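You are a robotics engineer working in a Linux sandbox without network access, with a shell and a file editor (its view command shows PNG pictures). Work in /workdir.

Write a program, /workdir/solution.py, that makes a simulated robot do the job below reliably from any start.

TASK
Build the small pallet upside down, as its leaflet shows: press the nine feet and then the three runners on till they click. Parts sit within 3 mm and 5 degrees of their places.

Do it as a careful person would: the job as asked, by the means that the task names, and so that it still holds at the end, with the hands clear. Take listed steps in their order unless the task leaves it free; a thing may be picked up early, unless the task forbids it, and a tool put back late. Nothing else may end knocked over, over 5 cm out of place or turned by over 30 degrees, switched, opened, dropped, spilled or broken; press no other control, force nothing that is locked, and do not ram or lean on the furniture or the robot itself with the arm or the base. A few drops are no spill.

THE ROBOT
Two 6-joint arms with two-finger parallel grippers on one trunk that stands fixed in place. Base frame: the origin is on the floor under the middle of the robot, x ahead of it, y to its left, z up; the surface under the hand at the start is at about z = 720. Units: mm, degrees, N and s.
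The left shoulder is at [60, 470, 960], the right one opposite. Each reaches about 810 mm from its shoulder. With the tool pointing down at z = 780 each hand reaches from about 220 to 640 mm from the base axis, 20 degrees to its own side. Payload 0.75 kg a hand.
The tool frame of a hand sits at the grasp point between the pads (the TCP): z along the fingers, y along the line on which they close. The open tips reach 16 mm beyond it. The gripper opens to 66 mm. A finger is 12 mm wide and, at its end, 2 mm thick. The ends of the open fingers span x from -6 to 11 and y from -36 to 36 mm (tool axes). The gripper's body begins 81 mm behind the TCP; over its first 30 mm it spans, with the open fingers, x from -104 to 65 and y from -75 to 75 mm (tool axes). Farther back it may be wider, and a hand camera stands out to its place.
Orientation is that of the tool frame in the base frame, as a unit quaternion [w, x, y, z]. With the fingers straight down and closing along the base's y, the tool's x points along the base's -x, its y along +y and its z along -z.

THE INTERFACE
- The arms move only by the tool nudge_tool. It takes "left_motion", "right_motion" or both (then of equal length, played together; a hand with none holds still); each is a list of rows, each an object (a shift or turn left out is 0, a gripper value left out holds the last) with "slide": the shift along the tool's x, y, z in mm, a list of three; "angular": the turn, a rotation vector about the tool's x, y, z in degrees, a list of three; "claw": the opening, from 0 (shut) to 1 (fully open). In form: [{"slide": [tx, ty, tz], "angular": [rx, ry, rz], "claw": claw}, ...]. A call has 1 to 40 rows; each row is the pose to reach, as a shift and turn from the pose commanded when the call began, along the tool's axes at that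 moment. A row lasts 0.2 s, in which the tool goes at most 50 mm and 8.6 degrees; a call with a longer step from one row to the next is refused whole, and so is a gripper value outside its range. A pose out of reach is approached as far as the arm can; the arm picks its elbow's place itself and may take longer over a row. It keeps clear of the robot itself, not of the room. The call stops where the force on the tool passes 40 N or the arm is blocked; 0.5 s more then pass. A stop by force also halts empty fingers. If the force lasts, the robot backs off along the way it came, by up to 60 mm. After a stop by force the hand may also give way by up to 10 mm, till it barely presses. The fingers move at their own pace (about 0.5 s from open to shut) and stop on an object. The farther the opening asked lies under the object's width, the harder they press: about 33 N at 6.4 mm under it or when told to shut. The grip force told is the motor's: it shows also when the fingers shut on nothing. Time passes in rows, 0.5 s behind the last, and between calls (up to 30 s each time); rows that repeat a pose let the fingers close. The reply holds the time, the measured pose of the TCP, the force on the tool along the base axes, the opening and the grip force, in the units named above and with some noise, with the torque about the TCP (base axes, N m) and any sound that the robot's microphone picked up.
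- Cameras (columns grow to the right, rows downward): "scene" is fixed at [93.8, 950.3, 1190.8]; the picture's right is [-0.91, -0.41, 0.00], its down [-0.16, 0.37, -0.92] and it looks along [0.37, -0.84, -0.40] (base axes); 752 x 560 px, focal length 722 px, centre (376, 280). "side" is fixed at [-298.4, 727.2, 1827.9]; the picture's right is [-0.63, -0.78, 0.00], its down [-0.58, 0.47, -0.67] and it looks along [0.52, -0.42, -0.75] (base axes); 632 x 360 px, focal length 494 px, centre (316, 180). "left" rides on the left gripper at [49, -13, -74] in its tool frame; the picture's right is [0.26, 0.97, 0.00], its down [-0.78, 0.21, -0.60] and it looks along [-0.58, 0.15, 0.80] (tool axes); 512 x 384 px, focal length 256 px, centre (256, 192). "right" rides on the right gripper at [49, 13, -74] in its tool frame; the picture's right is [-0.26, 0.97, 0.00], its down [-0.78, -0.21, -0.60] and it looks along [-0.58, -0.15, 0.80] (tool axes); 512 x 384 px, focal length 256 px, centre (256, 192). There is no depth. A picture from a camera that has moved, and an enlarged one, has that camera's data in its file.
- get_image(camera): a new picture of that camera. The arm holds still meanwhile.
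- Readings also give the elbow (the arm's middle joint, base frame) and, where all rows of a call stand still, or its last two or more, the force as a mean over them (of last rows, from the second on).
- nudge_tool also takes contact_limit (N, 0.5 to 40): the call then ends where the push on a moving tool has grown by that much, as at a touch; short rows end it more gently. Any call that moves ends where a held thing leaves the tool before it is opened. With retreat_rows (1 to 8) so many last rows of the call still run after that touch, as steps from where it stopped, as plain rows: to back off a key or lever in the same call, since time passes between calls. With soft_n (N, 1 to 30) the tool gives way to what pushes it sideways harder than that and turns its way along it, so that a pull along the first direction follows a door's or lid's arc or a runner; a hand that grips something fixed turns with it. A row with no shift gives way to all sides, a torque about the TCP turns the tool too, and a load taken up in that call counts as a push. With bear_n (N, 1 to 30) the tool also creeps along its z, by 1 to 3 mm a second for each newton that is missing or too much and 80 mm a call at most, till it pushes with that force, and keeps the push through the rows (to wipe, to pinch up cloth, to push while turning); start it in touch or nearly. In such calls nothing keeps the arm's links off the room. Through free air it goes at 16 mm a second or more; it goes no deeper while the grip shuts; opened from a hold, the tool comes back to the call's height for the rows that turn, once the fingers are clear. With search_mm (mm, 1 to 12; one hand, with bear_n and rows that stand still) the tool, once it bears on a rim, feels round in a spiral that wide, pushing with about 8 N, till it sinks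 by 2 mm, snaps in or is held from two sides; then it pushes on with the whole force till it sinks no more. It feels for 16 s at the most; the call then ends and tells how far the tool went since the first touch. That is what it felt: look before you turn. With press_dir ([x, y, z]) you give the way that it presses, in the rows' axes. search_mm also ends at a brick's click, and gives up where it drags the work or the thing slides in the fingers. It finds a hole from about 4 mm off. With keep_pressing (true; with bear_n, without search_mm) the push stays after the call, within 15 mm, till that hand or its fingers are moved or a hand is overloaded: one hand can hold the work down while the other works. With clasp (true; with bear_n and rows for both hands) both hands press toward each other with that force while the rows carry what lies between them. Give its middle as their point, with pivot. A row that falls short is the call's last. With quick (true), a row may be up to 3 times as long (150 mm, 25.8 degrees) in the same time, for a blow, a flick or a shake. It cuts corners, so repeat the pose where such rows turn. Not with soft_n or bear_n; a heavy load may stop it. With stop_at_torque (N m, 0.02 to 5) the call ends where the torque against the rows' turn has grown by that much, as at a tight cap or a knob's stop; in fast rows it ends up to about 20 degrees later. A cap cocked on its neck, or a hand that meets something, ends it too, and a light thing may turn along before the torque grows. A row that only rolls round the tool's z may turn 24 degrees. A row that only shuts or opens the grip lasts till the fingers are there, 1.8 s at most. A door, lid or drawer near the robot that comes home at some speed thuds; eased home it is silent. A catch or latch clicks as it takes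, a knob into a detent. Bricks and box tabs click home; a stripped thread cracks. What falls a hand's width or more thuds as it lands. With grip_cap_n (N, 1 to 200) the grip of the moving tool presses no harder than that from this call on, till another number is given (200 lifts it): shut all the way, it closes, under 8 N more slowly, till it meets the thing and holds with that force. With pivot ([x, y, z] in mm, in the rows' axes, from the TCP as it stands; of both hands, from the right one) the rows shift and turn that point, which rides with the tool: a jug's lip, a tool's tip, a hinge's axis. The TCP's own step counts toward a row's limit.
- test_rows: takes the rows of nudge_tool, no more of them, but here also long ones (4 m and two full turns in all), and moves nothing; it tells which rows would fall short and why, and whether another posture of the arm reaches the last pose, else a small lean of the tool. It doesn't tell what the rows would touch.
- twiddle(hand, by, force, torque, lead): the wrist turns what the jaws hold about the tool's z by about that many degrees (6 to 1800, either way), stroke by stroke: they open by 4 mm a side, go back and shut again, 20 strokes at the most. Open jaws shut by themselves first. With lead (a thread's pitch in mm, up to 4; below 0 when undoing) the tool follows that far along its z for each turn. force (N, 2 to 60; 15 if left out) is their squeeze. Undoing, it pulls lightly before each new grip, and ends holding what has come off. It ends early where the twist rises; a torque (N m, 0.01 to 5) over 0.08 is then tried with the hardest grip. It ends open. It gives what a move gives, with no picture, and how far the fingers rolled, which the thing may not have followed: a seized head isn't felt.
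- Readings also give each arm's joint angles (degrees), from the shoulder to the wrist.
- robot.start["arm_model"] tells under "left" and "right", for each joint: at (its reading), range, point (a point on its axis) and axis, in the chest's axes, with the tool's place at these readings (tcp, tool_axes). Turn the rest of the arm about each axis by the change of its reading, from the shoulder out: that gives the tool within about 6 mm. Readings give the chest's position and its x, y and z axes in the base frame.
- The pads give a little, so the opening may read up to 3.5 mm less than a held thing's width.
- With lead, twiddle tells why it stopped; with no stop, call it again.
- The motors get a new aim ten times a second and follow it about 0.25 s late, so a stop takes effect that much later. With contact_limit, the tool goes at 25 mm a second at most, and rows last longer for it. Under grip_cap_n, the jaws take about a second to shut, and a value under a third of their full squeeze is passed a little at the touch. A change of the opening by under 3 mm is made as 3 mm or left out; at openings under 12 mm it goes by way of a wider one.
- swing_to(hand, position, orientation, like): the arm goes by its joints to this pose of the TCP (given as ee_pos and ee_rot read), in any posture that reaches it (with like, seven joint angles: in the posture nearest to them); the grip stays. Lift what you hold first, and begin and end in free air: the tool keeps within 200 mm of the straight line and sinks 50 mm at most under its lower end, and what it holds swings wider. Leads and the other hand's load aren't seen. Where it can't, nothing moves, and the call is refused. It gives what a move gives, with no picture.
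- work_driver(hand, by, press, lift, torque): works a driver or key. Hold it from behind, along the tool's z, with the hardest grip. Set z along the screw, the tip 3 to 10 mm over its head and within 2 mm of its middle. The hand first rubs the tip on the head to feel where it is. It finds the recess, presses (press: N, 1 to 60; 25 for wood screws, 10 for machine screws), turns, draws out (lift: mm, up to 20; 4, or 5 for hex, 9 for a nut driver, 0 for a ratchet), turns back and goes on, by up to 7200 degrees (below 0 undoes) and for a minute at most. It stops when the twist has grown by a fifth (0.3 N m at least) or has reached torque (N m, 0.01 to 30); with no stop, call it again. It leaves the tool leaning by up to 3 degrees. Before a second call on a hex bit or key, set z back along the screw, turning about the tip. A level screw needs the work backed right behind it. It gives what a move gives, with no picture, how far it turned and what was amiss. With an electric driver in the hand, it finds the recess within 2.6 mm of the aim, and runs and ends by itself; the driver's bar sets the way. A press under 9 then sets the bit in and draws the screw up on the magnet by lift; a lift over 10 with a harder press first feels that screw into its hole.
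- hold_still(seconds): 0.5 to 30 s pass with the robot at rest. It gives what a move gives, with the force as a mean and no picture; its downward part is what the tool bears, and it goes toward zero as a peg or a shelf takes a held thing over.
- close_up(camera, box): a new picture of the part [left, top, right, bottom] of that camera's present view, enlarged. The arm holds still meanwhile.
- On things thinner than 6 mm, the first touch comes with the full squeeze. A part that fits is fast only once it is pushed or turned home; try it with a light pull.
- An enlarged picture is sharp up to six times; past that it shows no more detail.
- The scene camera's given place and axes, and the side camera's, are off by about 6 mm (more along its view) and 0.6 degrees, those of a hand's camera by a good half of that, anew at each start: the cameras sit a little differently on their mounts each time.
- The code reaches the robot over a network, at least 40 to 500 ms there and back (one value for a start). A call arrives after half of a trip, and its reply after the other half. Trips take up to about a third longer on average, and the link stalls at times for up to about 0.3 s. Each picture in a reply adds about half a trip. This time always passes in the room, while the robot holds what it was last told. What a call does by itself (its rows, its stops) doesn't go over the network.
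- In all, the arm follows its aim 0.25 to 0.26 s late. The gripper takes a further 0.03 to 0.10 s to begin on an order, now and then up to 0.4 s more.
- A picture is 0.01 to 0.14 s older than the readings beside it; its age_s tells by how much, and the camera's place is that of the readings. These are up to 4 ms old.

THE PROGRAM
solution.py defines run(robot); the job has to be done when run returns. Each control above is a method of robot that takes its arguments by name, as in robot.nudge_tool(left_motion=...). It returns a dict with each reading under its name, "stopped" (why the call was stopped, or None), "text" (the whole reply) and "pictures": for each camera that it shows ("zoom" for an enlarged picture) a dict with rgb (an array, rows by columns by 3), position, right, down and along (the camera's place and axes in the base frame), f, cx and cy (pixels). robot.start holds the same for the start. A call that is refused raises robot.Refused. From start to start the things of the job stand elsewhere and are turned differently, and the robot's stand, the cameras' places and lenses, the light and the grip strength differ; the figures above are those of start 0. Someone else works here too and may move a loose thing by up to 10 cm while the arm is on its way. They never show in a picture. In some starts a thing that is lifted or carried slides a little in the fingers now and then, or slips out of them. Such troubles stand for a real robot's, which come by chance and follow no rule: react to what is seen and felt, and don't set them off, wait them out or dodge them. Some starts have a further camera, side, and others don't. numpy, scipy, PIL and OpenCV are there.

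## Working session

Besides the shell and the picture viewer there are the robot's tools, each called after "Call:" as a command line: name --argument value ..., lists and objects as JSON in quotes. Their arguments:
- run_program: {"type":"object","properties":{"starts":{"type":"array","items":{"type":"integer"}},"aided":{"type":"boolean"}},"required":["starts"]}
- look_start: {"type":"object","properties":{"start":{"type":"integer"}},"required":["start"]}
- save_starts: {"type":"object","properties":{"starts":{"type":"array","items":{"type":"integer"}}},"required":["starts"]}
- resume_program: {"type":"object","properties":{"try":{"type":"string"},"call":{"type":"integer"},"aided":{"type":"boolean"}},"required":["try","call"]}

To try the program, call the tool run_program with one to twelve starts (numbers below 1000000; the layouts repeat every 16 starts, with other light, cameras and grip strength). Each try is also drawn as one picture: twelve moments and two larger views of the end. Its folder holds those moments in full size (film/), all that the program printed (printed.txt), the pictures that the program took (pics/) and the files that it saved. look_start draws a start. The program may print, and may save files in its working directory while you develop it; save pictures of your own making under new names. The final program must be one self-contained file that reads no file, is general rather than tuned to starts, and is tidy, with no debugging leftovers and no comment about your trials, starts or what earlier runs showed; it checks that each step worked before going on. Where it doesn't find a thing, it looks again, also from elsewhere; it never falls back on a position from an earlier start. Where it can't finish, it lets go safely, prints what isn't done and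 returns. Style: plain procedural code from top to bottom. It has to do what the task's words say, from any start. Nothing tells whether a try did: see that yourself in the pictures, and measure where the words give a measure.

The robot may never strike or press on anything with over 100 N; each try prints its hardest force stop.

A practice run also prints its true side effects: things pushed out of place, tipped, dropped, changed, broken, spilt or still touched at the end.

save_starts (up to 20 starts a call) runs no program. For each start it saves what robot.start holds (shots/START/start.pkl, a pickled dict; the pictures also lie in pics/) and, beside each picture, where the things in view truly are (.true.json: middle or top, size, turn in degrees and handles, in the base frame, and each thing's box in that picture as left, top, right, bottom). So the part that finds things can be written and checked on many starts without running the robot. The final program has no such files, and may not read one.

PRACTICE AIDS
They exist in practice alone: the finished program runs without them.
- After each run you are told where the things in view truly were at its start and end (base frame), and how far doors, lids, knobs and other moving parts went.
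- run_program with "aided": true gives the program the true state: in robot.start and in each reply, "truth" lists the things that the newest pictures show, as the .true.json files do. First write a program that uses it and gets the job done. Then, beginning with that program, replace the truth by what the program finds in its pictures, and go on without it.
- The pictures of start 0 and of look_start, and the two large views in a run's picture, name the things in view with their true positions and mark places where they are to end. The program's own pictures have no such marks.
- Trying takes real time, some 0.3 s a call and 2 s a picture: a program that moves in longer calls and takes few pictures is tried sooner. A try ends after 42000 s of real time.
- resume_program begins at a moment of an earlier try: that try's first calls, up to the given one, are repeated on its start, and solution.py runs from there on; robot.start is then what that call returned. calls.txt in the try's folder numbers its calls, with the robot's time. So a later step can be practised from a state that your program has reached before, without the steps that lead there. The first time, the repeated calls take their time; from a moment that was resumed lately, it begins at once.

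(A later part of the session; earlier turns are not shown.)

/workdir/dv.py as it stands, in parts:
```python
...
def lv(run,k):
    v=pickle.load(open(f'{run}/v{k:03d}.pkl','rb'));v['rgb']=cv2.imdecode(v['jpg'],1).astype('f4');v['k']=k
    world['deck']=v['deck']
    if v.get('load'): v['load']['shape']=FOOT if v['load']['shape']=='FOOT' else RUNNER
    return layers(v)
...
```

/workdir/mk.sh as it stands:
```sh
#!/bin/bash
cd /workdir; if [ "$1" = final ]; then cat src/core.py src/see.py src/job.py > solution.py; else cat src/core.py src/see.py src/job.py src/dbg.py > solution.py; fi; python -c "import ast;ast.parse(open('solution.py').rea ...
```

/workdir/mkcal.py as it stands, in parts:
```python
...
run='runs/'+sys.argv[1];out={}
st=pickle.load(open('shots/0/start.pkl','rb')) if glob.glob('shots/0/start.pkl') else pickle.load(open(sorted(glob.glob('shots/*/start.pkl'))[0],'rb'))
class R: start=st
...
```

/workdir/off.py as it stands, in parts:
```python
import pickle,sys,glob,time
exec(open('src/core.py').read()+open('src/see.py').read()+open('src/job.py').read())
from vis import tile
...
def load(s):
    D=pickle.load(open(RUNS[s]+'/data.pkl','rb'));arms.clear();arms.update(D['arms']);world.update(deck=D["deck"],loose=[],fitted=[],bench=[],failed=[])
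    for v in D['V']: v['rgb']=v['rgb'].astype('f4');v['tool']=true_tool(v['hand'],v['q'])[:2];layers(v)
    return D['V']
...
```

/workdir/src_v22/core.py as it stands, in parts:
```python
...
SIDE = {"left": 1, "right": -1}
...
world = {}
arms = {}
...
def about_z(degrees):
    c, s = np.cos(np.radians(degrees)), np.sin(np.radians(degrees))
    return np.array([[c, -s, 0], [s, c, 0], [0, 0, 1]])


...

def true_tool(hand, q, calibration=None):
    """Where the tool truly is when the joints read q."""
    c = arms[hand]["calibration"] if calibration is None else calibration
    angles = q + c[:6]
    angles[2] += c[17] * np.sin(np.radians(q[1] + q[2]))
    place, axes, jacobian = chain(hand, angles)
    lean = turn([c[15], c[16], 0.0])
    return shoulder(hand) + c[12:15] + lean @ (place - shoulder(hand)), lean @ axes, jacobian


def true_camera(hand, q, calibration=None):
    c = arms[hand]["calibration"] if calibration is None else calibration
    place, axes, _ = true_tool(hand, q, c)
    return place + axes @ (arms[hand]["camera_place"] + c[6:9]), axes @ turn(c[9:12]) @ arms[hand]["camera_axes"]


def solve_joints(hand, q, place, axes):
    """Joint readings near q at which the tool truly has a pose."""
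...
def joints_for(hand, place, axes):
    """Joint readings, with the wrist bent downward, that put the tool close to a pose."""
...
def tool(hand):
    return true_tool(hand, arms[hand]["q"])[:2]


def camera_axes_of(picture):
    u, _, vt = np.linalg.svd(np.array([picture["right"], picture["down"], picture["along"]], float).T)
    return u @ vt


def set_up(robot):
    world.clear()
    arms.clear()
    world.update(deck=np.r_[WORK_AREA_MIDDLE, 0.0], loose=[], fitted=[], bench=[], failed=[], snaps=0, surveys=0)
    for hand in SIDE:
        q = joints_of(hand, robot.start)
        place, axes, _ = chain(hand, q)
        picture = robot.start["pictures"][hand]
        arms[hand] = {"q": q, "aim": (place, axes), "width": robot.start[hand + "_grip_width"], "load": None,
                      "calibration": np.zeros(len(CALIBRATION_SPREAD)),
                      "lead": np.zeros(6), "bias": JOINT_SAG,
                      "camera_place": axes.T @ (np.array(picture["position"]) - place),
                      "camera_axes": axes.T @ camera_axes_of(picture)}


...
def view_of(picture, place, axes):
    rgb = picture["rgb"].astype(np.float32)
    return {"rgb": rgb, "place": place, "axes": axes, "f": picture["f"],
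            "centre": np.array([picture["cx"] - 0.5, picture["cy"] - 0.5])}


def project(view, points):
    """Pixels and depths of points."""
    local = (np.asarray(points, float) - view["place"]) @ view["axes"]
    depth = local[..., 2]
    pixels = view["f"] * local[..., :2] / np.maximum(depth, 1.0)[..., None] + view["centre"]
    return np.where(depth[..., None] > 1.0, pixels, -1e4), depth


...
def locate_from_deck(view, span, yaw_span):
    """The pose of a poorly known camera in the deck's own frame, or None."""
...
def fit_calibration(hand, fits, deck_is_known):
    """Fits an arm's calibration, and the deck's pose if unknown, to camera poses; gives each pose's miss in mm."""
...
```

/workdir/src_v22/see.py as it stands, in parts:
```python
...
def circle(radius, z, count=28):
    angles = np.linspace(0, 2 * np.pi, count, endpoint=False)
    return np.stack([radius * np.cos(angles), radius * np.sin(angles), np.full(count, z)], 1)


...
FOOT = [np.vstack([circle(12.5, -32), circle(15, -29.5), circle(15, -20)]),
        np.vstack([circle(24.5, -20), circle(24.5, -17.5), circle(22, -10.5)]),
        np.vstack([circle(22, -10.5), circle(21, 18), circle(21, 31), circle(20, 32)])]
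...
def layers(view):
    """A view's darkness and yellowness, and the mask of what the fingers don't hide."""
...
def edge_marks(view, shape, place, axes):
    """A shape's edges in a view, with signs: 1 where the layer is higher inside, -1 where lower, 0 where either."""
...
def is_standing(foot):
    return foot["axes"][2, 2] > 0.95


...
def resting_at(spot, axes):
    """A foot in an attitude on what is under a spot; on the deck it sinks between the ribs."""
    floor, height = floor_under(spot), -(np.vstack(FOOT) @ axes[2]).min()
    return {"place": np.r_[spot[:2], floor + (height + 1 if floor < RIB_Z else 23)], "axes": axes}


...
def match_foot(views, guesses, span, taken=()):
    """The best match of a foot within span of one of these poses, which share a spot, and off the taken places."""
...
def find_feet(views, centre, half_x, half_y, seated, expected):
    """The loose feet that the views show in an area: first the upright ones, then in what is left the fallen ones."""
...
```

View /workdir/v/a.png

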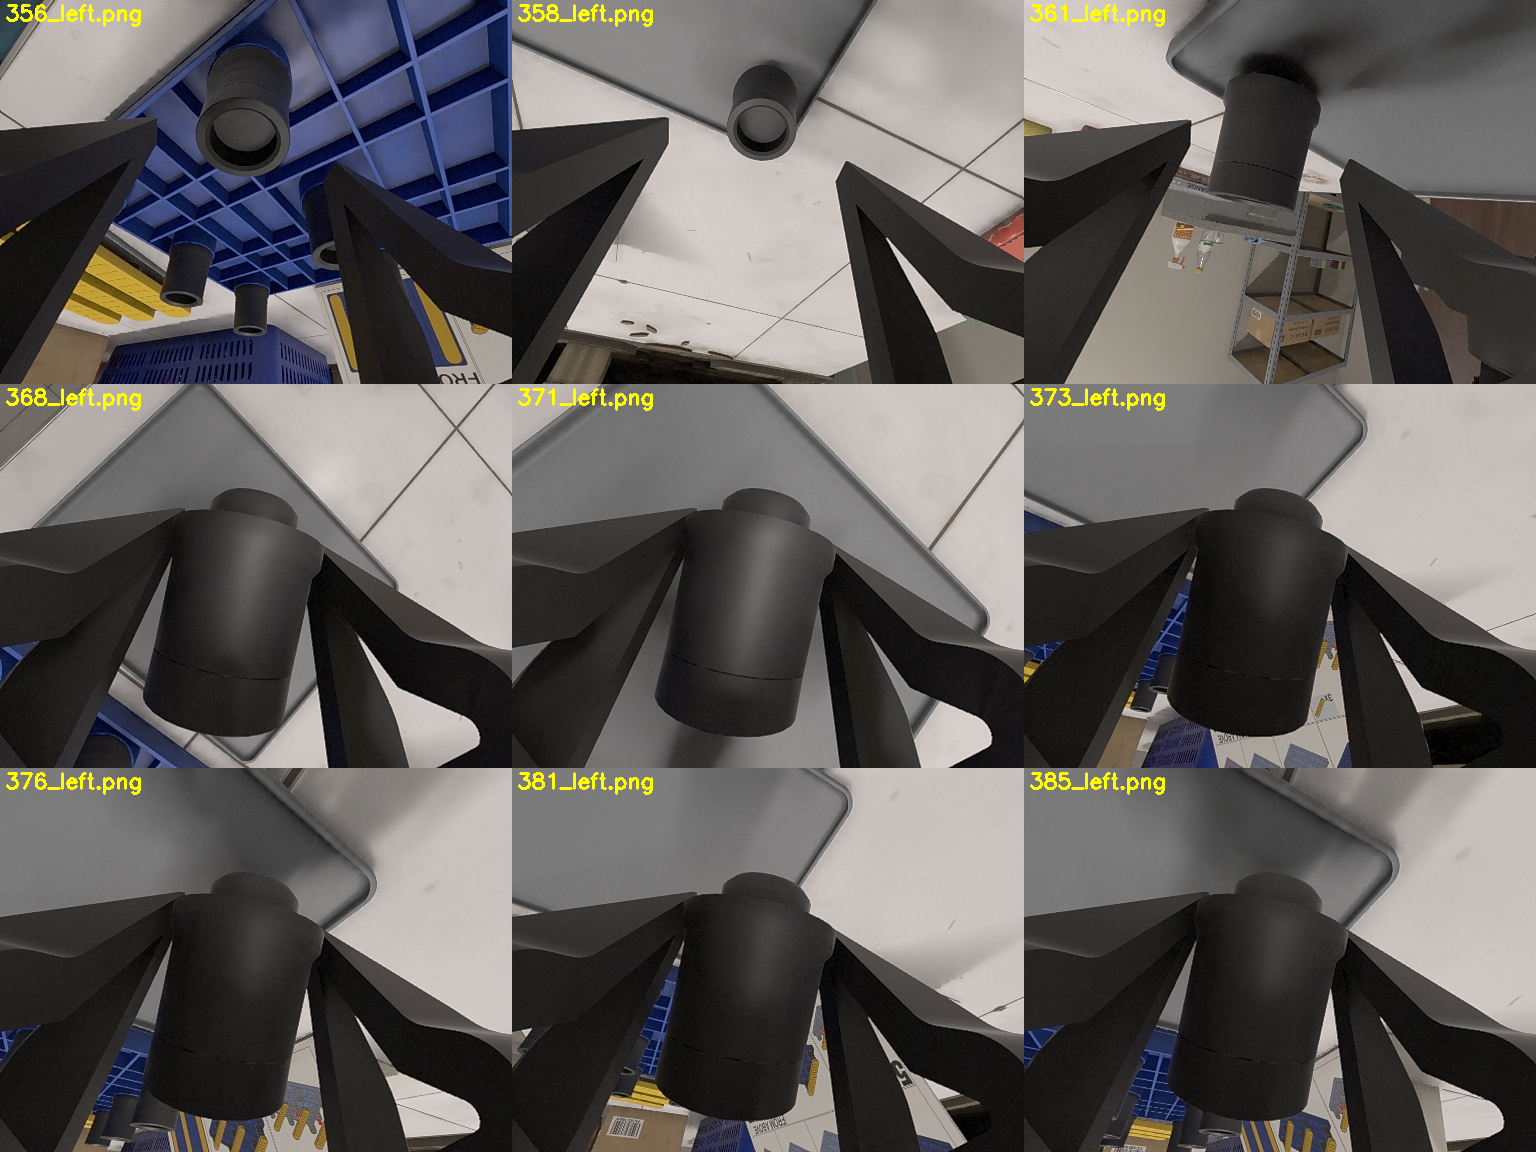

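```bash
cd /workdir && cat > solution.py <<'E'
def run(robot):
    print(robot.start["text"])
    r=robot.nudge_tool(left_motion=[{"slide":[0,0,-10]},{"slide":[0,0,-20]},{"slide":[0,0,-30]}])
    print(r["text"])
    print(robot.test_rows(left_motion=[{"slide":[0,0,-30]}])["text"])
    for c in ("scene","side","left"):
        try: robot.get_image(camera=c)
        except Exception as e: print(e)
E
cat > rp.py <<'E'
"""replay a final-build try from its pictures"""
import json,glob,sys,cv2,numpy as np,pickle,os
exec(open('src/core.py').read()+open('src/see.py').read()+open('src/job.py').read())
np.set_printoptions(precision=2,suppress=True,linewidth=170)
def pic(f):
    j=json.load(open(f[:-3]+'json'));j['rgb']=cv2.imread(f)[...,::-1].copy();return j
def init(run):
    st=pickle.load(open(sorted(glob.glob('shots/*/start.pkl'))[0],'rb'))
    class R: start=st
    set_up(R)
def vw(f,width=66):
    hand='left' if 'left' in f else 'right';arm=arms[hand];p=pic(f)
    axes=camera_axes_of(p)@arm['camera_axes'].T;place=np.array(p['position'])-axes@arm['camera_place']
    c=arm['calibration'];arm['calibration']=np.zeros(18)
    q=solve_joints(hand,joints_for(hand,place,axes),place,axes);arm['calibration']=c;arm['q']=q
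    v=view_of(p,*true_camera(hand,q));v.update(q=q,tool=tool(hand),width=width,name=os.path.basename(f));return layers(v)
def calib(run):
    init(run)
    for hand in SIDE:
        fits=[]
        for f in sorted(glob.glob(f'{run}/pics/*_{hand}.png'))[1:10]:
            v=vw(f);fit=locate_from_deck(v,50,6) if fits else locate_from_deck(v,170,16)
            if fit is None: print('none',f);continue
            fits.append(fit);m=fit_calibration(hand,fits,hand=='right')
        print(hand,m,arms[hand]['calibration'],world['deck'])
def desc(p): return f"{p['place'].round(0)} t{np.degrees(np.arccos(np.clip(p['axes'][2,2],-1,1))):.0f} {p['score']:.2f}"
def draw(v,parts):
    im=(255*(v['rgb'][...,::-1]/255.)**0.7).astype('u1').copy()
    for p in parts:
        pts,_,_=edge_marks(v,p['shape'],p['place'],p['axes'])
        for x,y in project(v,pts)[0]: cv2.circle(im,(int(round(x)),int(round(y))),1,(0,0,255),-1)
    cv2.putText(im,v['name'],(5,20),0,0.7,(0,255,255),2);return im
def sheet(ims,n=3):
    ims=ims+[ims[0]*0]*(-len(ims)%n);cv2.imwrite('v/a.png',np.vstack([np.hstack(ims[i:i+n]) for i in range(0,len(ims),n)]))
E
cat > t26.py <<'E'
from rp import *
run='runs/032_start211';calib(run)
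pickle.dump((world['deck'],{h:arms[h]['calibration'] for h in SIDE}),open('c211.pkl','wb'))
F=lambda ks,h:[vw(f'{run}/pics/{k:03d}_{h}.png') for k in ks]
for name,vs in (('first',F([54,56,59,61,63,66],'left')),('second',F([140,143,145,147,149,151],'left'))):
    centre=world['deck'][:2]+[40,370]
    ft=find_feet(vs,centre,300,250,[],9)
    print(name,[desc(p) for p in ft])
    if name=='first': ims=[draw(v,ft) for v in vs]
    else: ims+=[draw(v,ft) for v in vs]
sheet(ims)
E
python t26.py
```

```text
left [1.08 0.44 0.48 0.64 0.46 1.   0.44 0.54 0.73] [ 0.   -0.07  0.46 -0.31 -2.61  3.35 -0.15  3.92  4.28 -0.14 -0.07 -0.12 -0.    0.    0.53  0.21 -0.09 -0.27] [453.55 131.42   0.13]
right [0.83 0.83 0.28 1.39 0.39 0.95 0.61 0.82 0.66] [ 0.86 -0.11  0.21 -2.32 -0.89 -0.43 -1.26  0.75 -5.18 -0.02 -0.06 -0.02  7.75  2.19  2.15 -0.03  0.19 -0.03] [453.55 131.42   0.13]
first ['[518. 394. 756.] t0 0.84', '[522. 547. 757.] t0 0.81', '[518. 471. 757.] t0 0.81', '[345. 551. 757.] t0 0.77', '[429. 396. 758.] t0 0.77', '[341. 399. 757.] t0 0.76', '[431. 473. 757.] t0 0.73', '[343. 475. 757.] t0 0.71', '[432. 548. 758.] t0 0.61', '[326. 307. 765.] t15 0.59']
second ['[519. 471. 755.] t0 0.79', '[517. 395. 756.] t0 0.78', '[342. 475. 757.] t0 0.76', '[345. 551. 757.] t0 0.73', '[428. 397. 756.] t0 0.73', '[522. 546. 757.] t0 0.72', '[430. 473. 756.] t0 0.68', '[430. 548. 754.] t179 0.64']
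```

Call:
resume_program --try "032_start211" --call 366

```text
start 211: the program ran to its end; ended at 716 s after 5 calls; force stops 0; side effects: none; picture: runs/034_start211/film.png
truly, at the start (base frame, mm): pallet deck middle [445.0, 130.0, 733.0], turned -90.0 degrees; pallet foot middle [336.0, 549.0, 756.0], turned -91.0 degrees; pallet foot middle [335.0, 473.0, 756.0], turned -91.0 degrees; pallet foot middle [333.0, 397.0, 756.0], turned -91.0 degrees; pallet foot middle [424.0, 547.0, 756.0], turned -91.0 degrees; pallet foot middle [422.0, 471.0, 756.0], turned -91.0 degrees; pallet foot middle [421.0, 395.0, 756.0], turned -91.0 degrees; pallet foot middle [512.0, 545.0, 756.0], turned -91.0 degrees; pallet foot middle [510.0, 469.0, 756.0], turned -91.0 degrees; pallet foot middle [509.0, 393.0, 756.0], turned -91.0 degrees; pallet runner middle [452.0, -170.0, 737.0], turned -103.0 degrees; pallet runner middle [435.0, -246.0, 737.0], turned -103.0 degrees; pallet runner middle [417.0, -322.0, 737.0], turned -103.0 degrees; foot tray middle [422.0, 471.0, 725.0], turned -91.0 degrees; runner tray middle [435.0, -246.0, 724.0], turned -103.0 degrees
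truly, at the end (base frame, mm): pallet deck middle [447.0, 131.0, 733.0], turned -90.0 degrees; pallet foot middle [564.0, 299.0, 766.0], turned -131.0 degrees; pallet foot middle [565.0, 131.0, 766.0], turned 179.0 degrees; pallet foot middle [566.0, -37.0, 766.0], turned 159.0 degrees; pallet foot middle [446.0, 299.0, 766.0], turned -121.0 degrees; pallet foot middle [447.0, 131.0, 766.0], turned -141.0 degrees; pallet foot middle [448.0, -37.0, 766.0], turned 159.0 degrees; pallet foot middle [514.0, 545.0, 756.0], turned -92.0 degrees; pallet foot middle [329.0, 130.0, 766.0], turned -171.0 degrees; pallet foot middle [330.0, -38.0, 766.0], turned 179.0 degrees; pallet runner middle [452.0, -170.0, 737.0], turned -103.0 degrees; pallet runner middle [435.0, -246.0, 737.0], turned -103.0 degrees; pallet runner middle [417.0, -322.0, 737.0], turned -103.0 degrees; foot tray middle [423.0, 471.0, 725.0], turned -92.0 degrees; left full carton flap middle [534.0, -555.0, 1122.0], turned to 243.0 degrees (shut 0.0, open 190.0); pallet leaflet middle [743.0, 233.0, 853.0], turned -90.0 degrees
truly, parts that move: left full carton flap turns from 0 (shut) to 190 (open) degrees: 243 at the start, 243 to 243 on the way, 243 at the end; barcode reader clear key slides from 0 (shut) to 2 (open) mm: -0 at the start, -0 to -0 on the way, -0 at the end
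time: 714.4
left_ee_pos: [540.8, 512.4, 786.3]
left_ee_rot: [-0.157, 0.815, -0.403, -0.386]
left_wrist_force: [-10.2, 1.5, 2.1]
left_mean force: [-10.99, 1.58, 2.21]
left_wrist_torque: [0.04, -0.06, -0.05]
left_grip_width: 66.0
left_finger_force: 0.1
left_joint angles: [7.0, 68.8, 0.0, 39.9, -32.1, 109.1, 134.2]
left_elbow: [359.0, 434.1, 1013.1]
right_ee_pos: [286.4, -401.4, 994.1]
right_ee_rot: [0.006, -0.111, 0.994, 0.026]
right_wrist_force: [-0.7, 0.0, -0.6]
right_mean force: [0.04, 0.04, 0.04]
right_wrist_torque: [0.0, 0.0, -0.01]
right_grip_width: 65.7
right_finger_force: 0.2
right_joint angles: [14.5, -22.5, 0.0, 125.3, 2.9, 76.2, 1.0]
right_elbow: [2.1, -484.9, 1260.0]
left joints allow a turn about the tool's z of: [310.0, -40.0]
chest position: [0.0, 0.0, 960.1]
chest axes: [[1.0, 0.0, 0.0], [0.0, 1.0, 0.0], [0.0, 0.0, 1.0]]
time: 715.4
left_ee_pos: [546.5, 505.9, 795.9]
left_ee_rot: [-0.157, 0.816, -0.403, -0.384]
left_wrist_force: [-19.2, 4.3, 3.1]
left_wrist_torque: [-0.07, -0.2, -0.09]
left_grip_width: 66.0
left_finger_force: 0.0
left_joint angles: [7.5, 70.0, 0.0, 35.4, -32.3, 112.0, 132.9]
left_elbow: [359.9, 431.2, 1007.0]
left hand out of reach, approached as far as the arm can: row 2 (row 2: joint 2 at its end (1 is at the shoulder); short by 7.0 mm and 0.0 degrees)
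right_ee_pos: [286.4, -401.4, 994.1]
right_ee_rot: [0.006, -0.111, 0.994, 0.026]
right_wrist_force: [0.3, -0.8, -0.3]
right_wrist_torque: [0.0, -0.03, 0.01]
right_grip_width: 65.7
right_finger_force: 0.1
right_joint angles: [14.5, -22.5, 0.0, 125.3, 2.9, 76.2, 1.0]
right_elbow: [2.1, -484.9, 1260.0]
left joints allow a turn about the tool's z of: [300.0, -40.0]
chest position: [0.0, 0.0, 960.1]
chest axes: [[1.0, 0.0, 0.0], [0.0, 1.0, 0.0], [0.0, 0.0, 1.0]]
left hand would fall short: row 1 (row 1: joint 2 at its end (1 is at the shoulder); short by 26.0 mm and 0.0 degrees; no clear posture reaches the last pose from here; it does with the tool turned by [12.0, -16.0, -22.0] degrees about the base axes)
```

```bash
cd /workdir && ./mk.sh final && cat > t27.py <<'E'
from rp import *
run='runs/032_start211';init(run)
d,c=pickle.load(open('c211.pkl','rb'));world['deck']=d
for h in SIDE: arms[h]['calibration']=c[h]
F=lambda ks,h:[vw(f'{run}/pics/{k:03d}_{h}.png') for k in ks]
a=F([140,143,145,147,149,151,154,156,158,160],'left');b=a+F([164,166,168,170],'right')
for name,vs in (('10',a),('14',b)):
    centre=world['deck'][:2]+[40,180]
    ft=find_feet(vs,centre,300,440,[],9)
    print(name,[desc(p) for p in ft])
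v=F([358],'left')[0]
for p in ft:
    if np.linalg.norm(p['place'][:2]-[522,547])<30:
        yaws = [0] if is_standing(p) else [0, -15, 15, -30, 30, 180]
        s=match_foot([v], [dict(p, axes=about_z(yaw) @ p["axes"]) for yaw in yaws], 15);print(desc(p),'->',desc(s))
print(desc(match_foot([v],[dict(place=np.array([522,547,757.]),axes=np.eye(3))],15)))
ims=[draw(x,ft) for x in a[:6]]
for k,h in ((111,'right'),(114,'right'),(120,'right'),(123,'right'),(173,'right'),(176,'right')): ims.append(draw(F([k],h)[0],[]))
sheet(ims)
E
time python t27.py
```

```text
10 ['[519. 471. 755.] t0 0.87', '[397.  68. 761.] t0 0.86', '[429. 397. 756.] t0 0.81', '[517. 395. 756.] t0 0.81', '[342. 475. 757.] t0 0.79', '[431. 473. 756.] t0 0.76', '[522. 546. 757.] t0 0.72', '[344. 551. 757.] t0 0.71', '[430. 548. 754.] t179 0.64']
14 ['[395.  70. 763.] t0 0.87', '[517. 395. 755.] t0 0.84', '[429. 397. 755.] t0 0.80', '[342. 476. 754.] t0 0.78', '[519. 471. 755.] t0 0.77', '[431. 473. 755.] t0 0.70', '[432. 550. 754.] t0 0.65', '[345. 552. 754.] t0 0.64', '[518. 547. 756.] t179 0.70']
[518. 547. 756.] t179 0.70 -> [519. 547. 756.] t176 0.57
[521. 546. 758.] t0 0.73
real	1m29.277s
user	1m23.744s
sys	0m0.312s
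```

View /workdir/v/a.png

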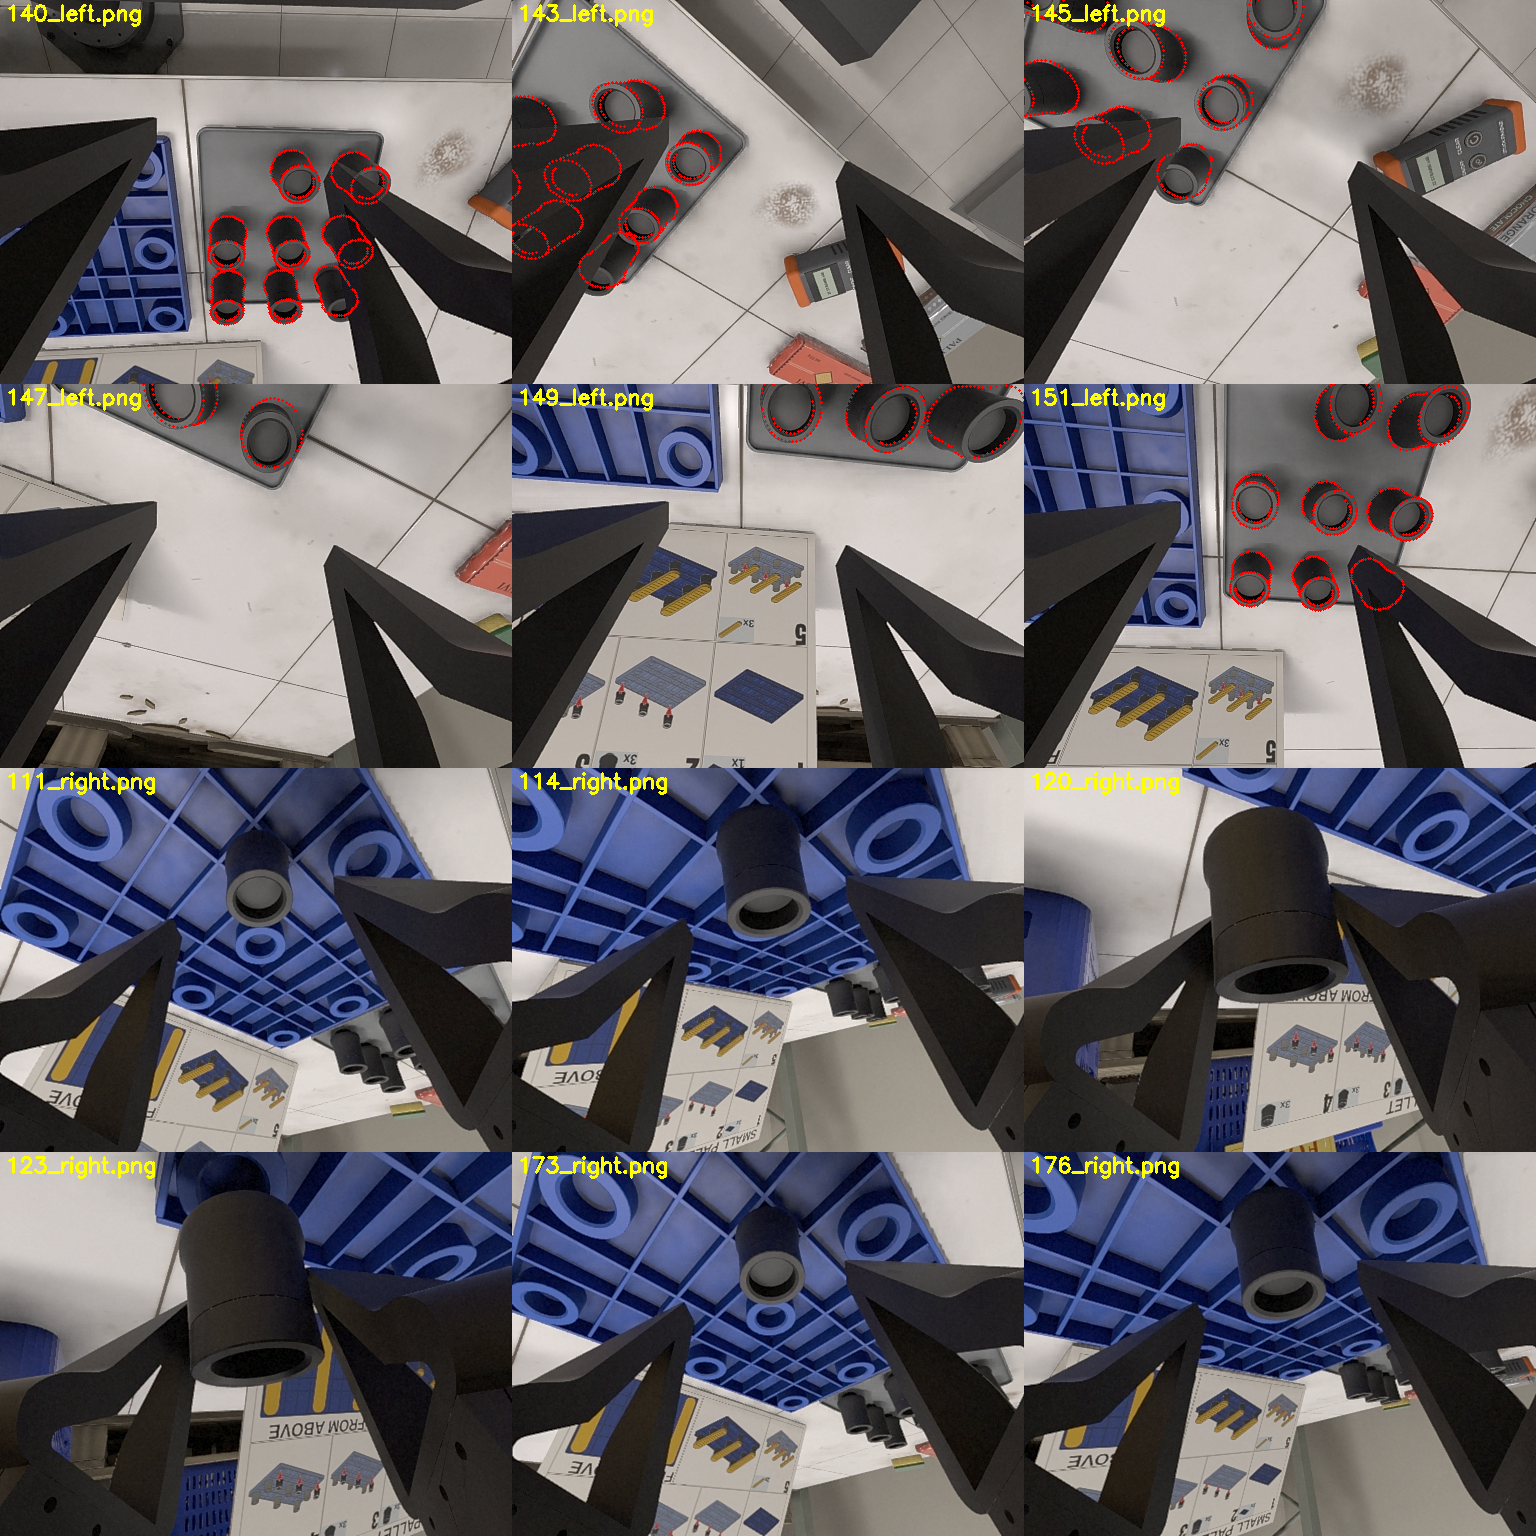

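```bash
cd /workdir && cat ed.py && cat t16.py && cat off.py | head -40; ls -d runs/0[23]*/ | while read d; do n=$(ls $d | grep -c '^v.*pkl'); [ $n -gt 0 ] && echo -n "$d:$n "; done; grep -h inspect runs/033_start211/log.txt | head -3
```

```text
def rep(t,a,b):
    assert t.count(a)==1,(t.count(a),a); return t.replace(a,b)
def fn(t,name,new):
    """replace top-level function"""
    i=t.index('def '+name+'(');k=t.find('\n\n\n',i)
    if k<0: k=len(t)-1
    return t[:i]+new.strip('\n')+t[k:]
class F:
    def __init__(s,n): s.n='/workdir/src/'+n+'.py';s.t=open(s.n).read()
    def rep(s,a,b): s.t=rep(s.t,a,b);return s
    def fn(s,n,new): s.t=fn(s.t,n,new);return s
    def save(s): open(s.n,'w').write(s.t)
# re-run all logged foot surveys with the present finder
from dv import *
import re
for run in sys.argv[1:]:
  for run in sorted(glob.glob('runs/'+run+'*')):
    for l in open(run+'/log.txt'):
        m=re.match(r'survey views (\d+) (\d+) expected (\d+) (.*)',l)
        if not m: continue
        a,b,n=map(int,m.groups()[:3])
        V=[lv(run,k) for k in range(a,b)]
        if V[0]['hand']!='left': continue
        low,high=(120,620) if b-a==6 else (-260,620)
        t=time.time();ft=find_feet(V,world['deck'][:2]+[40,(low+high)/2],300,(high-low)/2,[part_at(goal_at(FOOT,[x,y,766],np.eye(3),True)) for x,y in SOCKETS[:V[0]['nfit']]],n)
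        print(run[5:],a,b,'exp',n,'got',len(ft),f'{time.time()-t:.0f}s',[f"{p['place'].round(0)} t{np.degrees(np.arccos(p['axes'][2,2])):.0f} {p['score']:.2f}" for p in ft if not(is_standing(p) and p['score']>.68)],flush=True)
import pickle,sys,glob,time
exec(open('src/core.py').read()+open('src/see.py').read()+open('src/job.py').read())
from vis import tile
np.set_printoptions(precision=2,suppress=True,linewidth=170)
RUNS={int(r.split('start')[1]):r for r in sorted(glob.glob('runs/01[01]_start*'))}
def load(s):
    D=pickle.load(open(RUNS[s]+'/data.pkl','rb'));arms.clear();arms.update(D['arms']);world.update(deck=D["deck"],loose=[],fitted=[],bench=[],failed=[])
    for v in D['V']: v['rgb']=v['rgb'].astype('f4');v['tool']=true_tool(v['hand'],v['q'])[:2];layers(v)
    return D['V']
def feet_truth(v):
    out=[]
    for t in v['truth']:
        if t['name']=='pallet foot' and all(np.linalg.norm(t['w']-o['w'])>45 for o in out): out.append(t)
    return out
def draw(v,fits,shape=None,k=1,gamma=.6,mask=False):
    im=(255*(v['rgb']/255.)**gamma).astype('u1')
    if mask: im[...,0]=np.where(v['free']>0,im[...,0],im[...,0]//2+60)
    im=cv2.resize(im,None,fx=k,fy=k,interpolation=cv2.INTER_CUBIC)
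    for f in fits:
        p,n,_=edge_marks(v,shape or FOOT,f['place'],f['axes'])
        for u in project(v,p)[0]:
            if abs(u).max()<2000: cv2.circle(im,tuple(np.round((u+.5)*k-.5).astype(int).tolist()),1 if k>1 else 0,(255,255,0) if not shape else (255,0,0),-1)
    return im
runs/020_start103/:118 runs/020_start104/:121 runs/020_start105/:106 runs/020_start106/:114 runs/020_start107/:114 runs/020_start108/:157 runs/020_start109/:98 runs/020_start110/:122 runs/021_start122/:178 runs/021_start123/:223 runs/021_start124/:207 runs/023_start107/:18 runs/024_start107/:41 runs/025_start107/:65 runs/029_start107/:43 runs/030_start200/:98 runs/030_start201/:141 runs/030_start202/:122 runs/030_start203/:120 runs/030_start204/:55 runs/030_start205/:98 runs/030_start206/:118 runs/030_start207/:126 runs/031_start201/:200 runs/031_start204/:296 runs/033_start211/:98    inspect 24 [-0.6  0.6  1. ] 0.73 
   inspect 28 [ 0.4 -1.8 -0.5] 0.74 
   inspect 33 [-0.   0.5  1.7] 0.72 
```

```bash
cd /workdir && cat dv.py | head -30 && cat > t28.py <<'E'
from dv import *
import re
for run in sorted(glob.glob('runs/0[23]*')):
    if not glob.glob(run+'/v*.pkl'): continue
    for l in open(run+'/log.txt'):
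        m=re.match(r'\s+inspect (\d+) ',l)
        if not m: continue
        v=lv(run,int(m.group(1)))
        ls=[p for p in v['loose'] if p['shape'] in('FOOT',) or p['shape'] is FOOT]
        if not ls: continue
        c=v['tool'][0]+v['tool'][1]@[-12,0,108]
        p=min(ls,key=lambda p:np.linalg.norm((p['place']-c)[:2]))
        if np.linalg.norm((p['place']-c)[:2])>70: continue
        p=dict(p,shape=FOOT);D=lambda p:f"{p['place'].round(0)} t{np.degrees(np.arccos(np.clip(p['axes'][2,2],-1,1))):.0f} {p['score']:.2f}"
        if is_standing(p): continue
        a=match_foot([v],[dict(p,axes=about_z(y)@p['axes']) for y in [0,-15,15,-30,30,180]],15)
        b=match_foot([v],[resting_at(p['place'],np.eye(3))],15)
        print(run[5:],m.group(1),D(a),'| upright',D(b),flush=True)
E
python t28.py
```

```text
import pickle,sys,glob,time
exec(open('src/core.py').read()+open('src/see.py').read()+open('src/job.py').read())
from vis import tile
np.set_printoptions(precision=2,suppress=True,linewidth=170)
def lv(run,k):
    v=pickle.load(open(f'{run}/v{k:03d}.pkl','rb'));v['rgb']=cv2.imdecode(v['jpg'],1).astype('f4');v['k']=k
    world['deck']=v['deck']
    if v.get('load'): v['load']['shape']=FOOT if v['load']['shape']=='FOOT' else RUNNER
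    return layers(v)
def show(v,fits=(),k=1,gamma=.6,deck=None):
    im=(255*(v['rgb']/255.)**gamma).astype('u1')
    im=cv2.resize(im,None,fx=k,fy=k,interpolation=cv2.INTER_CUBIC)
    def dots(p,col,vv=v):
        for u in project(vv,p)[0]:
            if abs(u).max()<2000: cv2.circle(im,tuple(np.round((u+.5)*k-.5).astype(int).tolist()),1 if k>1 else 0,col,-1)
    for f in fits: dots(edge_marks(v,f['shape'],f['place'],f['axes'])[0],(255,0,0))
    if deck is not None:
        d=v['deck'];dots(DECK_MARKS[0]@about_z(d[2]).T+[d[0],d[1],0],(255,255,0),deck)
    cv2.putText(im,str(v['k']),(4,16),0,.6,(255,255,255),2)
    return im
if __name__=='__main__':
    run=glob.glob('runs/'+sys.argv[1]+'*')[0]
    ims=[show(lv(run,int(k))) for k in sys.argv[2:]]
    tile(ims,3 if len(ims)>4 else 2,'v/a.png')
020_start103 67 [311. 529. 743.] t94 0.80 | upright [305. 521. 754.] t0 0.30
020_start103 71 [479. 410. 747.] t94 0.77 | upright [467. 408. 756.] t0 0.36
020_start103 80 [651. 368. 743.] t95 0.76 | upright [641. 368. 755.] t0 0.28
020_start103 84 [484. 409. 748.] t95 0.76 | upright [477. 416. 755.] t0 0.29
020_start104 83 [477. 379. 748.] t94 0.79 | upright [464. 384. 755.] t0 0.20
020_start104 87 [461. 428. 748.] t93 0.81 | upright [446. 424. 755.] t0 0.21
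020_start105 68 [657. 456. 744.] t94 0.81 | upright [649. 461. 755.] t0 0.26
020_start105 72 [406. 471. 748.] t93 0.79 | upright [392. 470. 755.] t0 0.28
020_start106 80 [721. 362. 744.] t94 0.84 | upright [709. 355. 755.] t0 0.20
020_start106 84 [449. 323. 748.] t94 0.80 | upright [445. 331. 756.] t0 0.22
020_start107 75 [582. 402. 748.] t93 0.76 | upright [576. 402. 755.] t0 0.32
020_start107 84 [647. 294. 743.] t94 0.82 | upright [643. 302. 755.] t0 0.18
020_start108 82 [563. 343. 748.] t95 0.77 | upright [559. 334. 756.] t0 0.24
020_start108 95 [397. 302. 747.] t95 0.75 | upright [390. 301. 755.] t0 0.27
020_start108 108 [563. 341. 748.] t94 0.77 | upright [558. 333. 755.] t0 0.25
020_start108 112 [406. 327. 748.] t93 0.80 | upright [392. 334. 755.] t0 0.27
020_start108 121 [702. 198. 743.] t94 0.82 | upright [690. 206. 755.] t0 0.28
020_start108 125 [405. 328. 748.] t94 0.81 | upright [397. 332. 755.] t0 0.22
020_start110 71 [390. 404. 748.] t94 0.82 | upright [381. 405. 755.] t0 0.28
020_start110 75 [411. 408. 747.] t93 0.73 | upright [401. 417. 755.] t0 0.29
020_start110 84 [596. 360. 745.] t94 0.82 | upright [588. 366. 755.] t0 0.22
020_start110 88 [421. 406. 748.] t92 0.81 | upright [404. 408. 755.] t0 0.28
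021_start122 40 [528.  40. 761.] t83 0.73 | upright [514.  43. 765.] t0 0.43
021_start122 56 [521.  77. 761.] t129 0.81 | upright [520.  70. 765.] t0 0.30
021_start122 64 [505.  78. 761.] t126 0.77 | upright [506.  91. 764.] t0 0.37
021_start122 112 [420. 231. 748.] t94 0.77 | upright [410. 221. 755.] t0 0.22
021_start122 125 [451. 322. 747.] t93 0.81 | upright [444. 328. 755.] t0 0.23
021_start122 134 [720. 364. 742.] t93 0.84 | upright [706. 364. 756.] t0 0.19
021_start122 138 [455. 319. 748.] t94 0.81 | upright [442. 319. 755.] t0 0.20
021_start123 40 [412.  36. 759.] t73 0.79 | upright [400.  34. 764.] t0 0.23
021_start123 52 [458.  29. 754.] t98 0.74 | upright [448.  29. 765.] t0 0.31
021_start123 64 [452.  30. 754.] t101 0.75 | upright [437.  28. 764.] t0 0.28
021_start123 113 [392. 254. 747.] t94 0.63 | upright [386. 265. 755.] t0 0.26
021_start123 126 [583. 401. 747.] t93 0.74 | upright [574. 401. 756.] t0 0.33
021_start123 135 [647. 293. 743.] t94 0.82 | upright [639. 299. 755.] t0 0.20
021_start124 113 [565. 341. 749.] t94 0.75 | upright [559. 336. 755.] t0 0.22
021_start124 117 [404. 327. 748.] t93 0.81 | upright [396. 331. 754.] t0 0.27
021_start124 126 [701. 198. 743.] t93 0.81 | upright [688. 207. 755.] t0 0.33
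021_start124 130 [403. 327. 748.] t93 0.79 | upright [395. 331. 755.] t0 0.23
030_start201 71 [398. 399. 759.] t10 0.54 | upright [403. 399. 756.] t0 0.80
030_start201 82 [497. 483. 747.] t94 0.77 | upright [487. 479. 755.] t0 0.27
030_start201 90 [497. 483. 748.] t94 0.79 | upright [488. 479. 754.] t0 0.29
030_start201 94 [407. 473. 748.] t93 0.81 | upright [389. 474. 755.] t0 0.28
030_start201 103 [658. 457. 743.] t94 0.82 | upright [648. 463. 755.] t0 0.23
030_start201 107 [409. 471. 748.] t93 0.81 | upright [395. 472. 755.] t0 0.26
030_start202 88 [721. 363. 744.] t94 0.81 | upright [710. 371. 755.] t0 0.29
030_start202 92 [450. 320. 748.] t93 0.73 | upright [446. 330. 755.] t0 0.28
030_start203 77 [582. 401. 749.] t91 0.72 | upright [573. 401. 757.] t0 0.36
030_start203 86 [646. 293. 744.] t94 0.82 | upright [639. 302. 755.] t0 0.19
030_start206 71 [324. 391. 747.] t92 0.69 | upright [313. 383. 754.] t0 0.27
030_start206 80 [596. 361. 743.] t95 0.82 | upright [588. 366. 755.] t0 0.24
030_start206 84 [414. 413. 747.] t93 0.81 | upright [401. 414. 755.] t0 0.27
030_start207 67 [586. 499. 751.] t87 0.72 | upright [581. 505. 755.] t0 0.29
030_start207 71 [406. 413. 748.] t93 0.80 | upright [388. 417. 755.] t0 0.26
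030_start207 80 [652. 366. 744.] t94 0.79 | upright [645. 370. 755.] t0 0.20
030_start207 88 [694. 441. 745.] t94 0.81 | upright [685. 439. 755.] t0 0.36
030_start207 92 [474. 414. 748.] t94 0.75 | upright [467. 412. 755.] t0 0.25
031_start201 120 [658. 457. 744.] t93 0.82 | upright [649. 463. 755.] t0 0.22
031_start201 128 [659. 457. 743.] t94 0.82 | upright [651. 461. 756.] t0 0.24
031_start201 138 [659. 455. 743.] t94 0.82 | upright [653. 460. 755.] t0 0.22
031_start201 142 [409. 471. 748.] t93 0.81 | upright [394. 472. 755.] t0 0.28
031_start204 165 [423. 368. 748.] t94 0.80 | upright [408. 367. 756.] t0 0.18
031_start204 173 [423. 369. 748.] t93 0.80 | upright [410. 367. 755.] t0 0.22
031_start204 183 [422. 367. 748.] t93 0.79 | upright [417. 376. 755.] t0 0.23
031_start204 192 [513. 290. 748.] t94 0.58 | upright [501. 286. 755.] t0 0.28
031_start204 205 [566. 339. 749.] t94 0.75 | upright [557. 336. 755.] t0 0.26
031_start204 209 [403. 325. 748.] t93 0.80 | upright [396. 329. 755.] t0 0.24
031_start204 221 [429. 284. 748.] t91 0.82 | upright [417. 286. 756.] t0 0.22
031_start204 230 [702. 197. 744.] t94 0.81 | upright [689. 207. 755.] t0 0.25
031_start204 234 [406. 327. 748.] t93 0.80 | upright [401. 329. 755.] t0 0.12
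```

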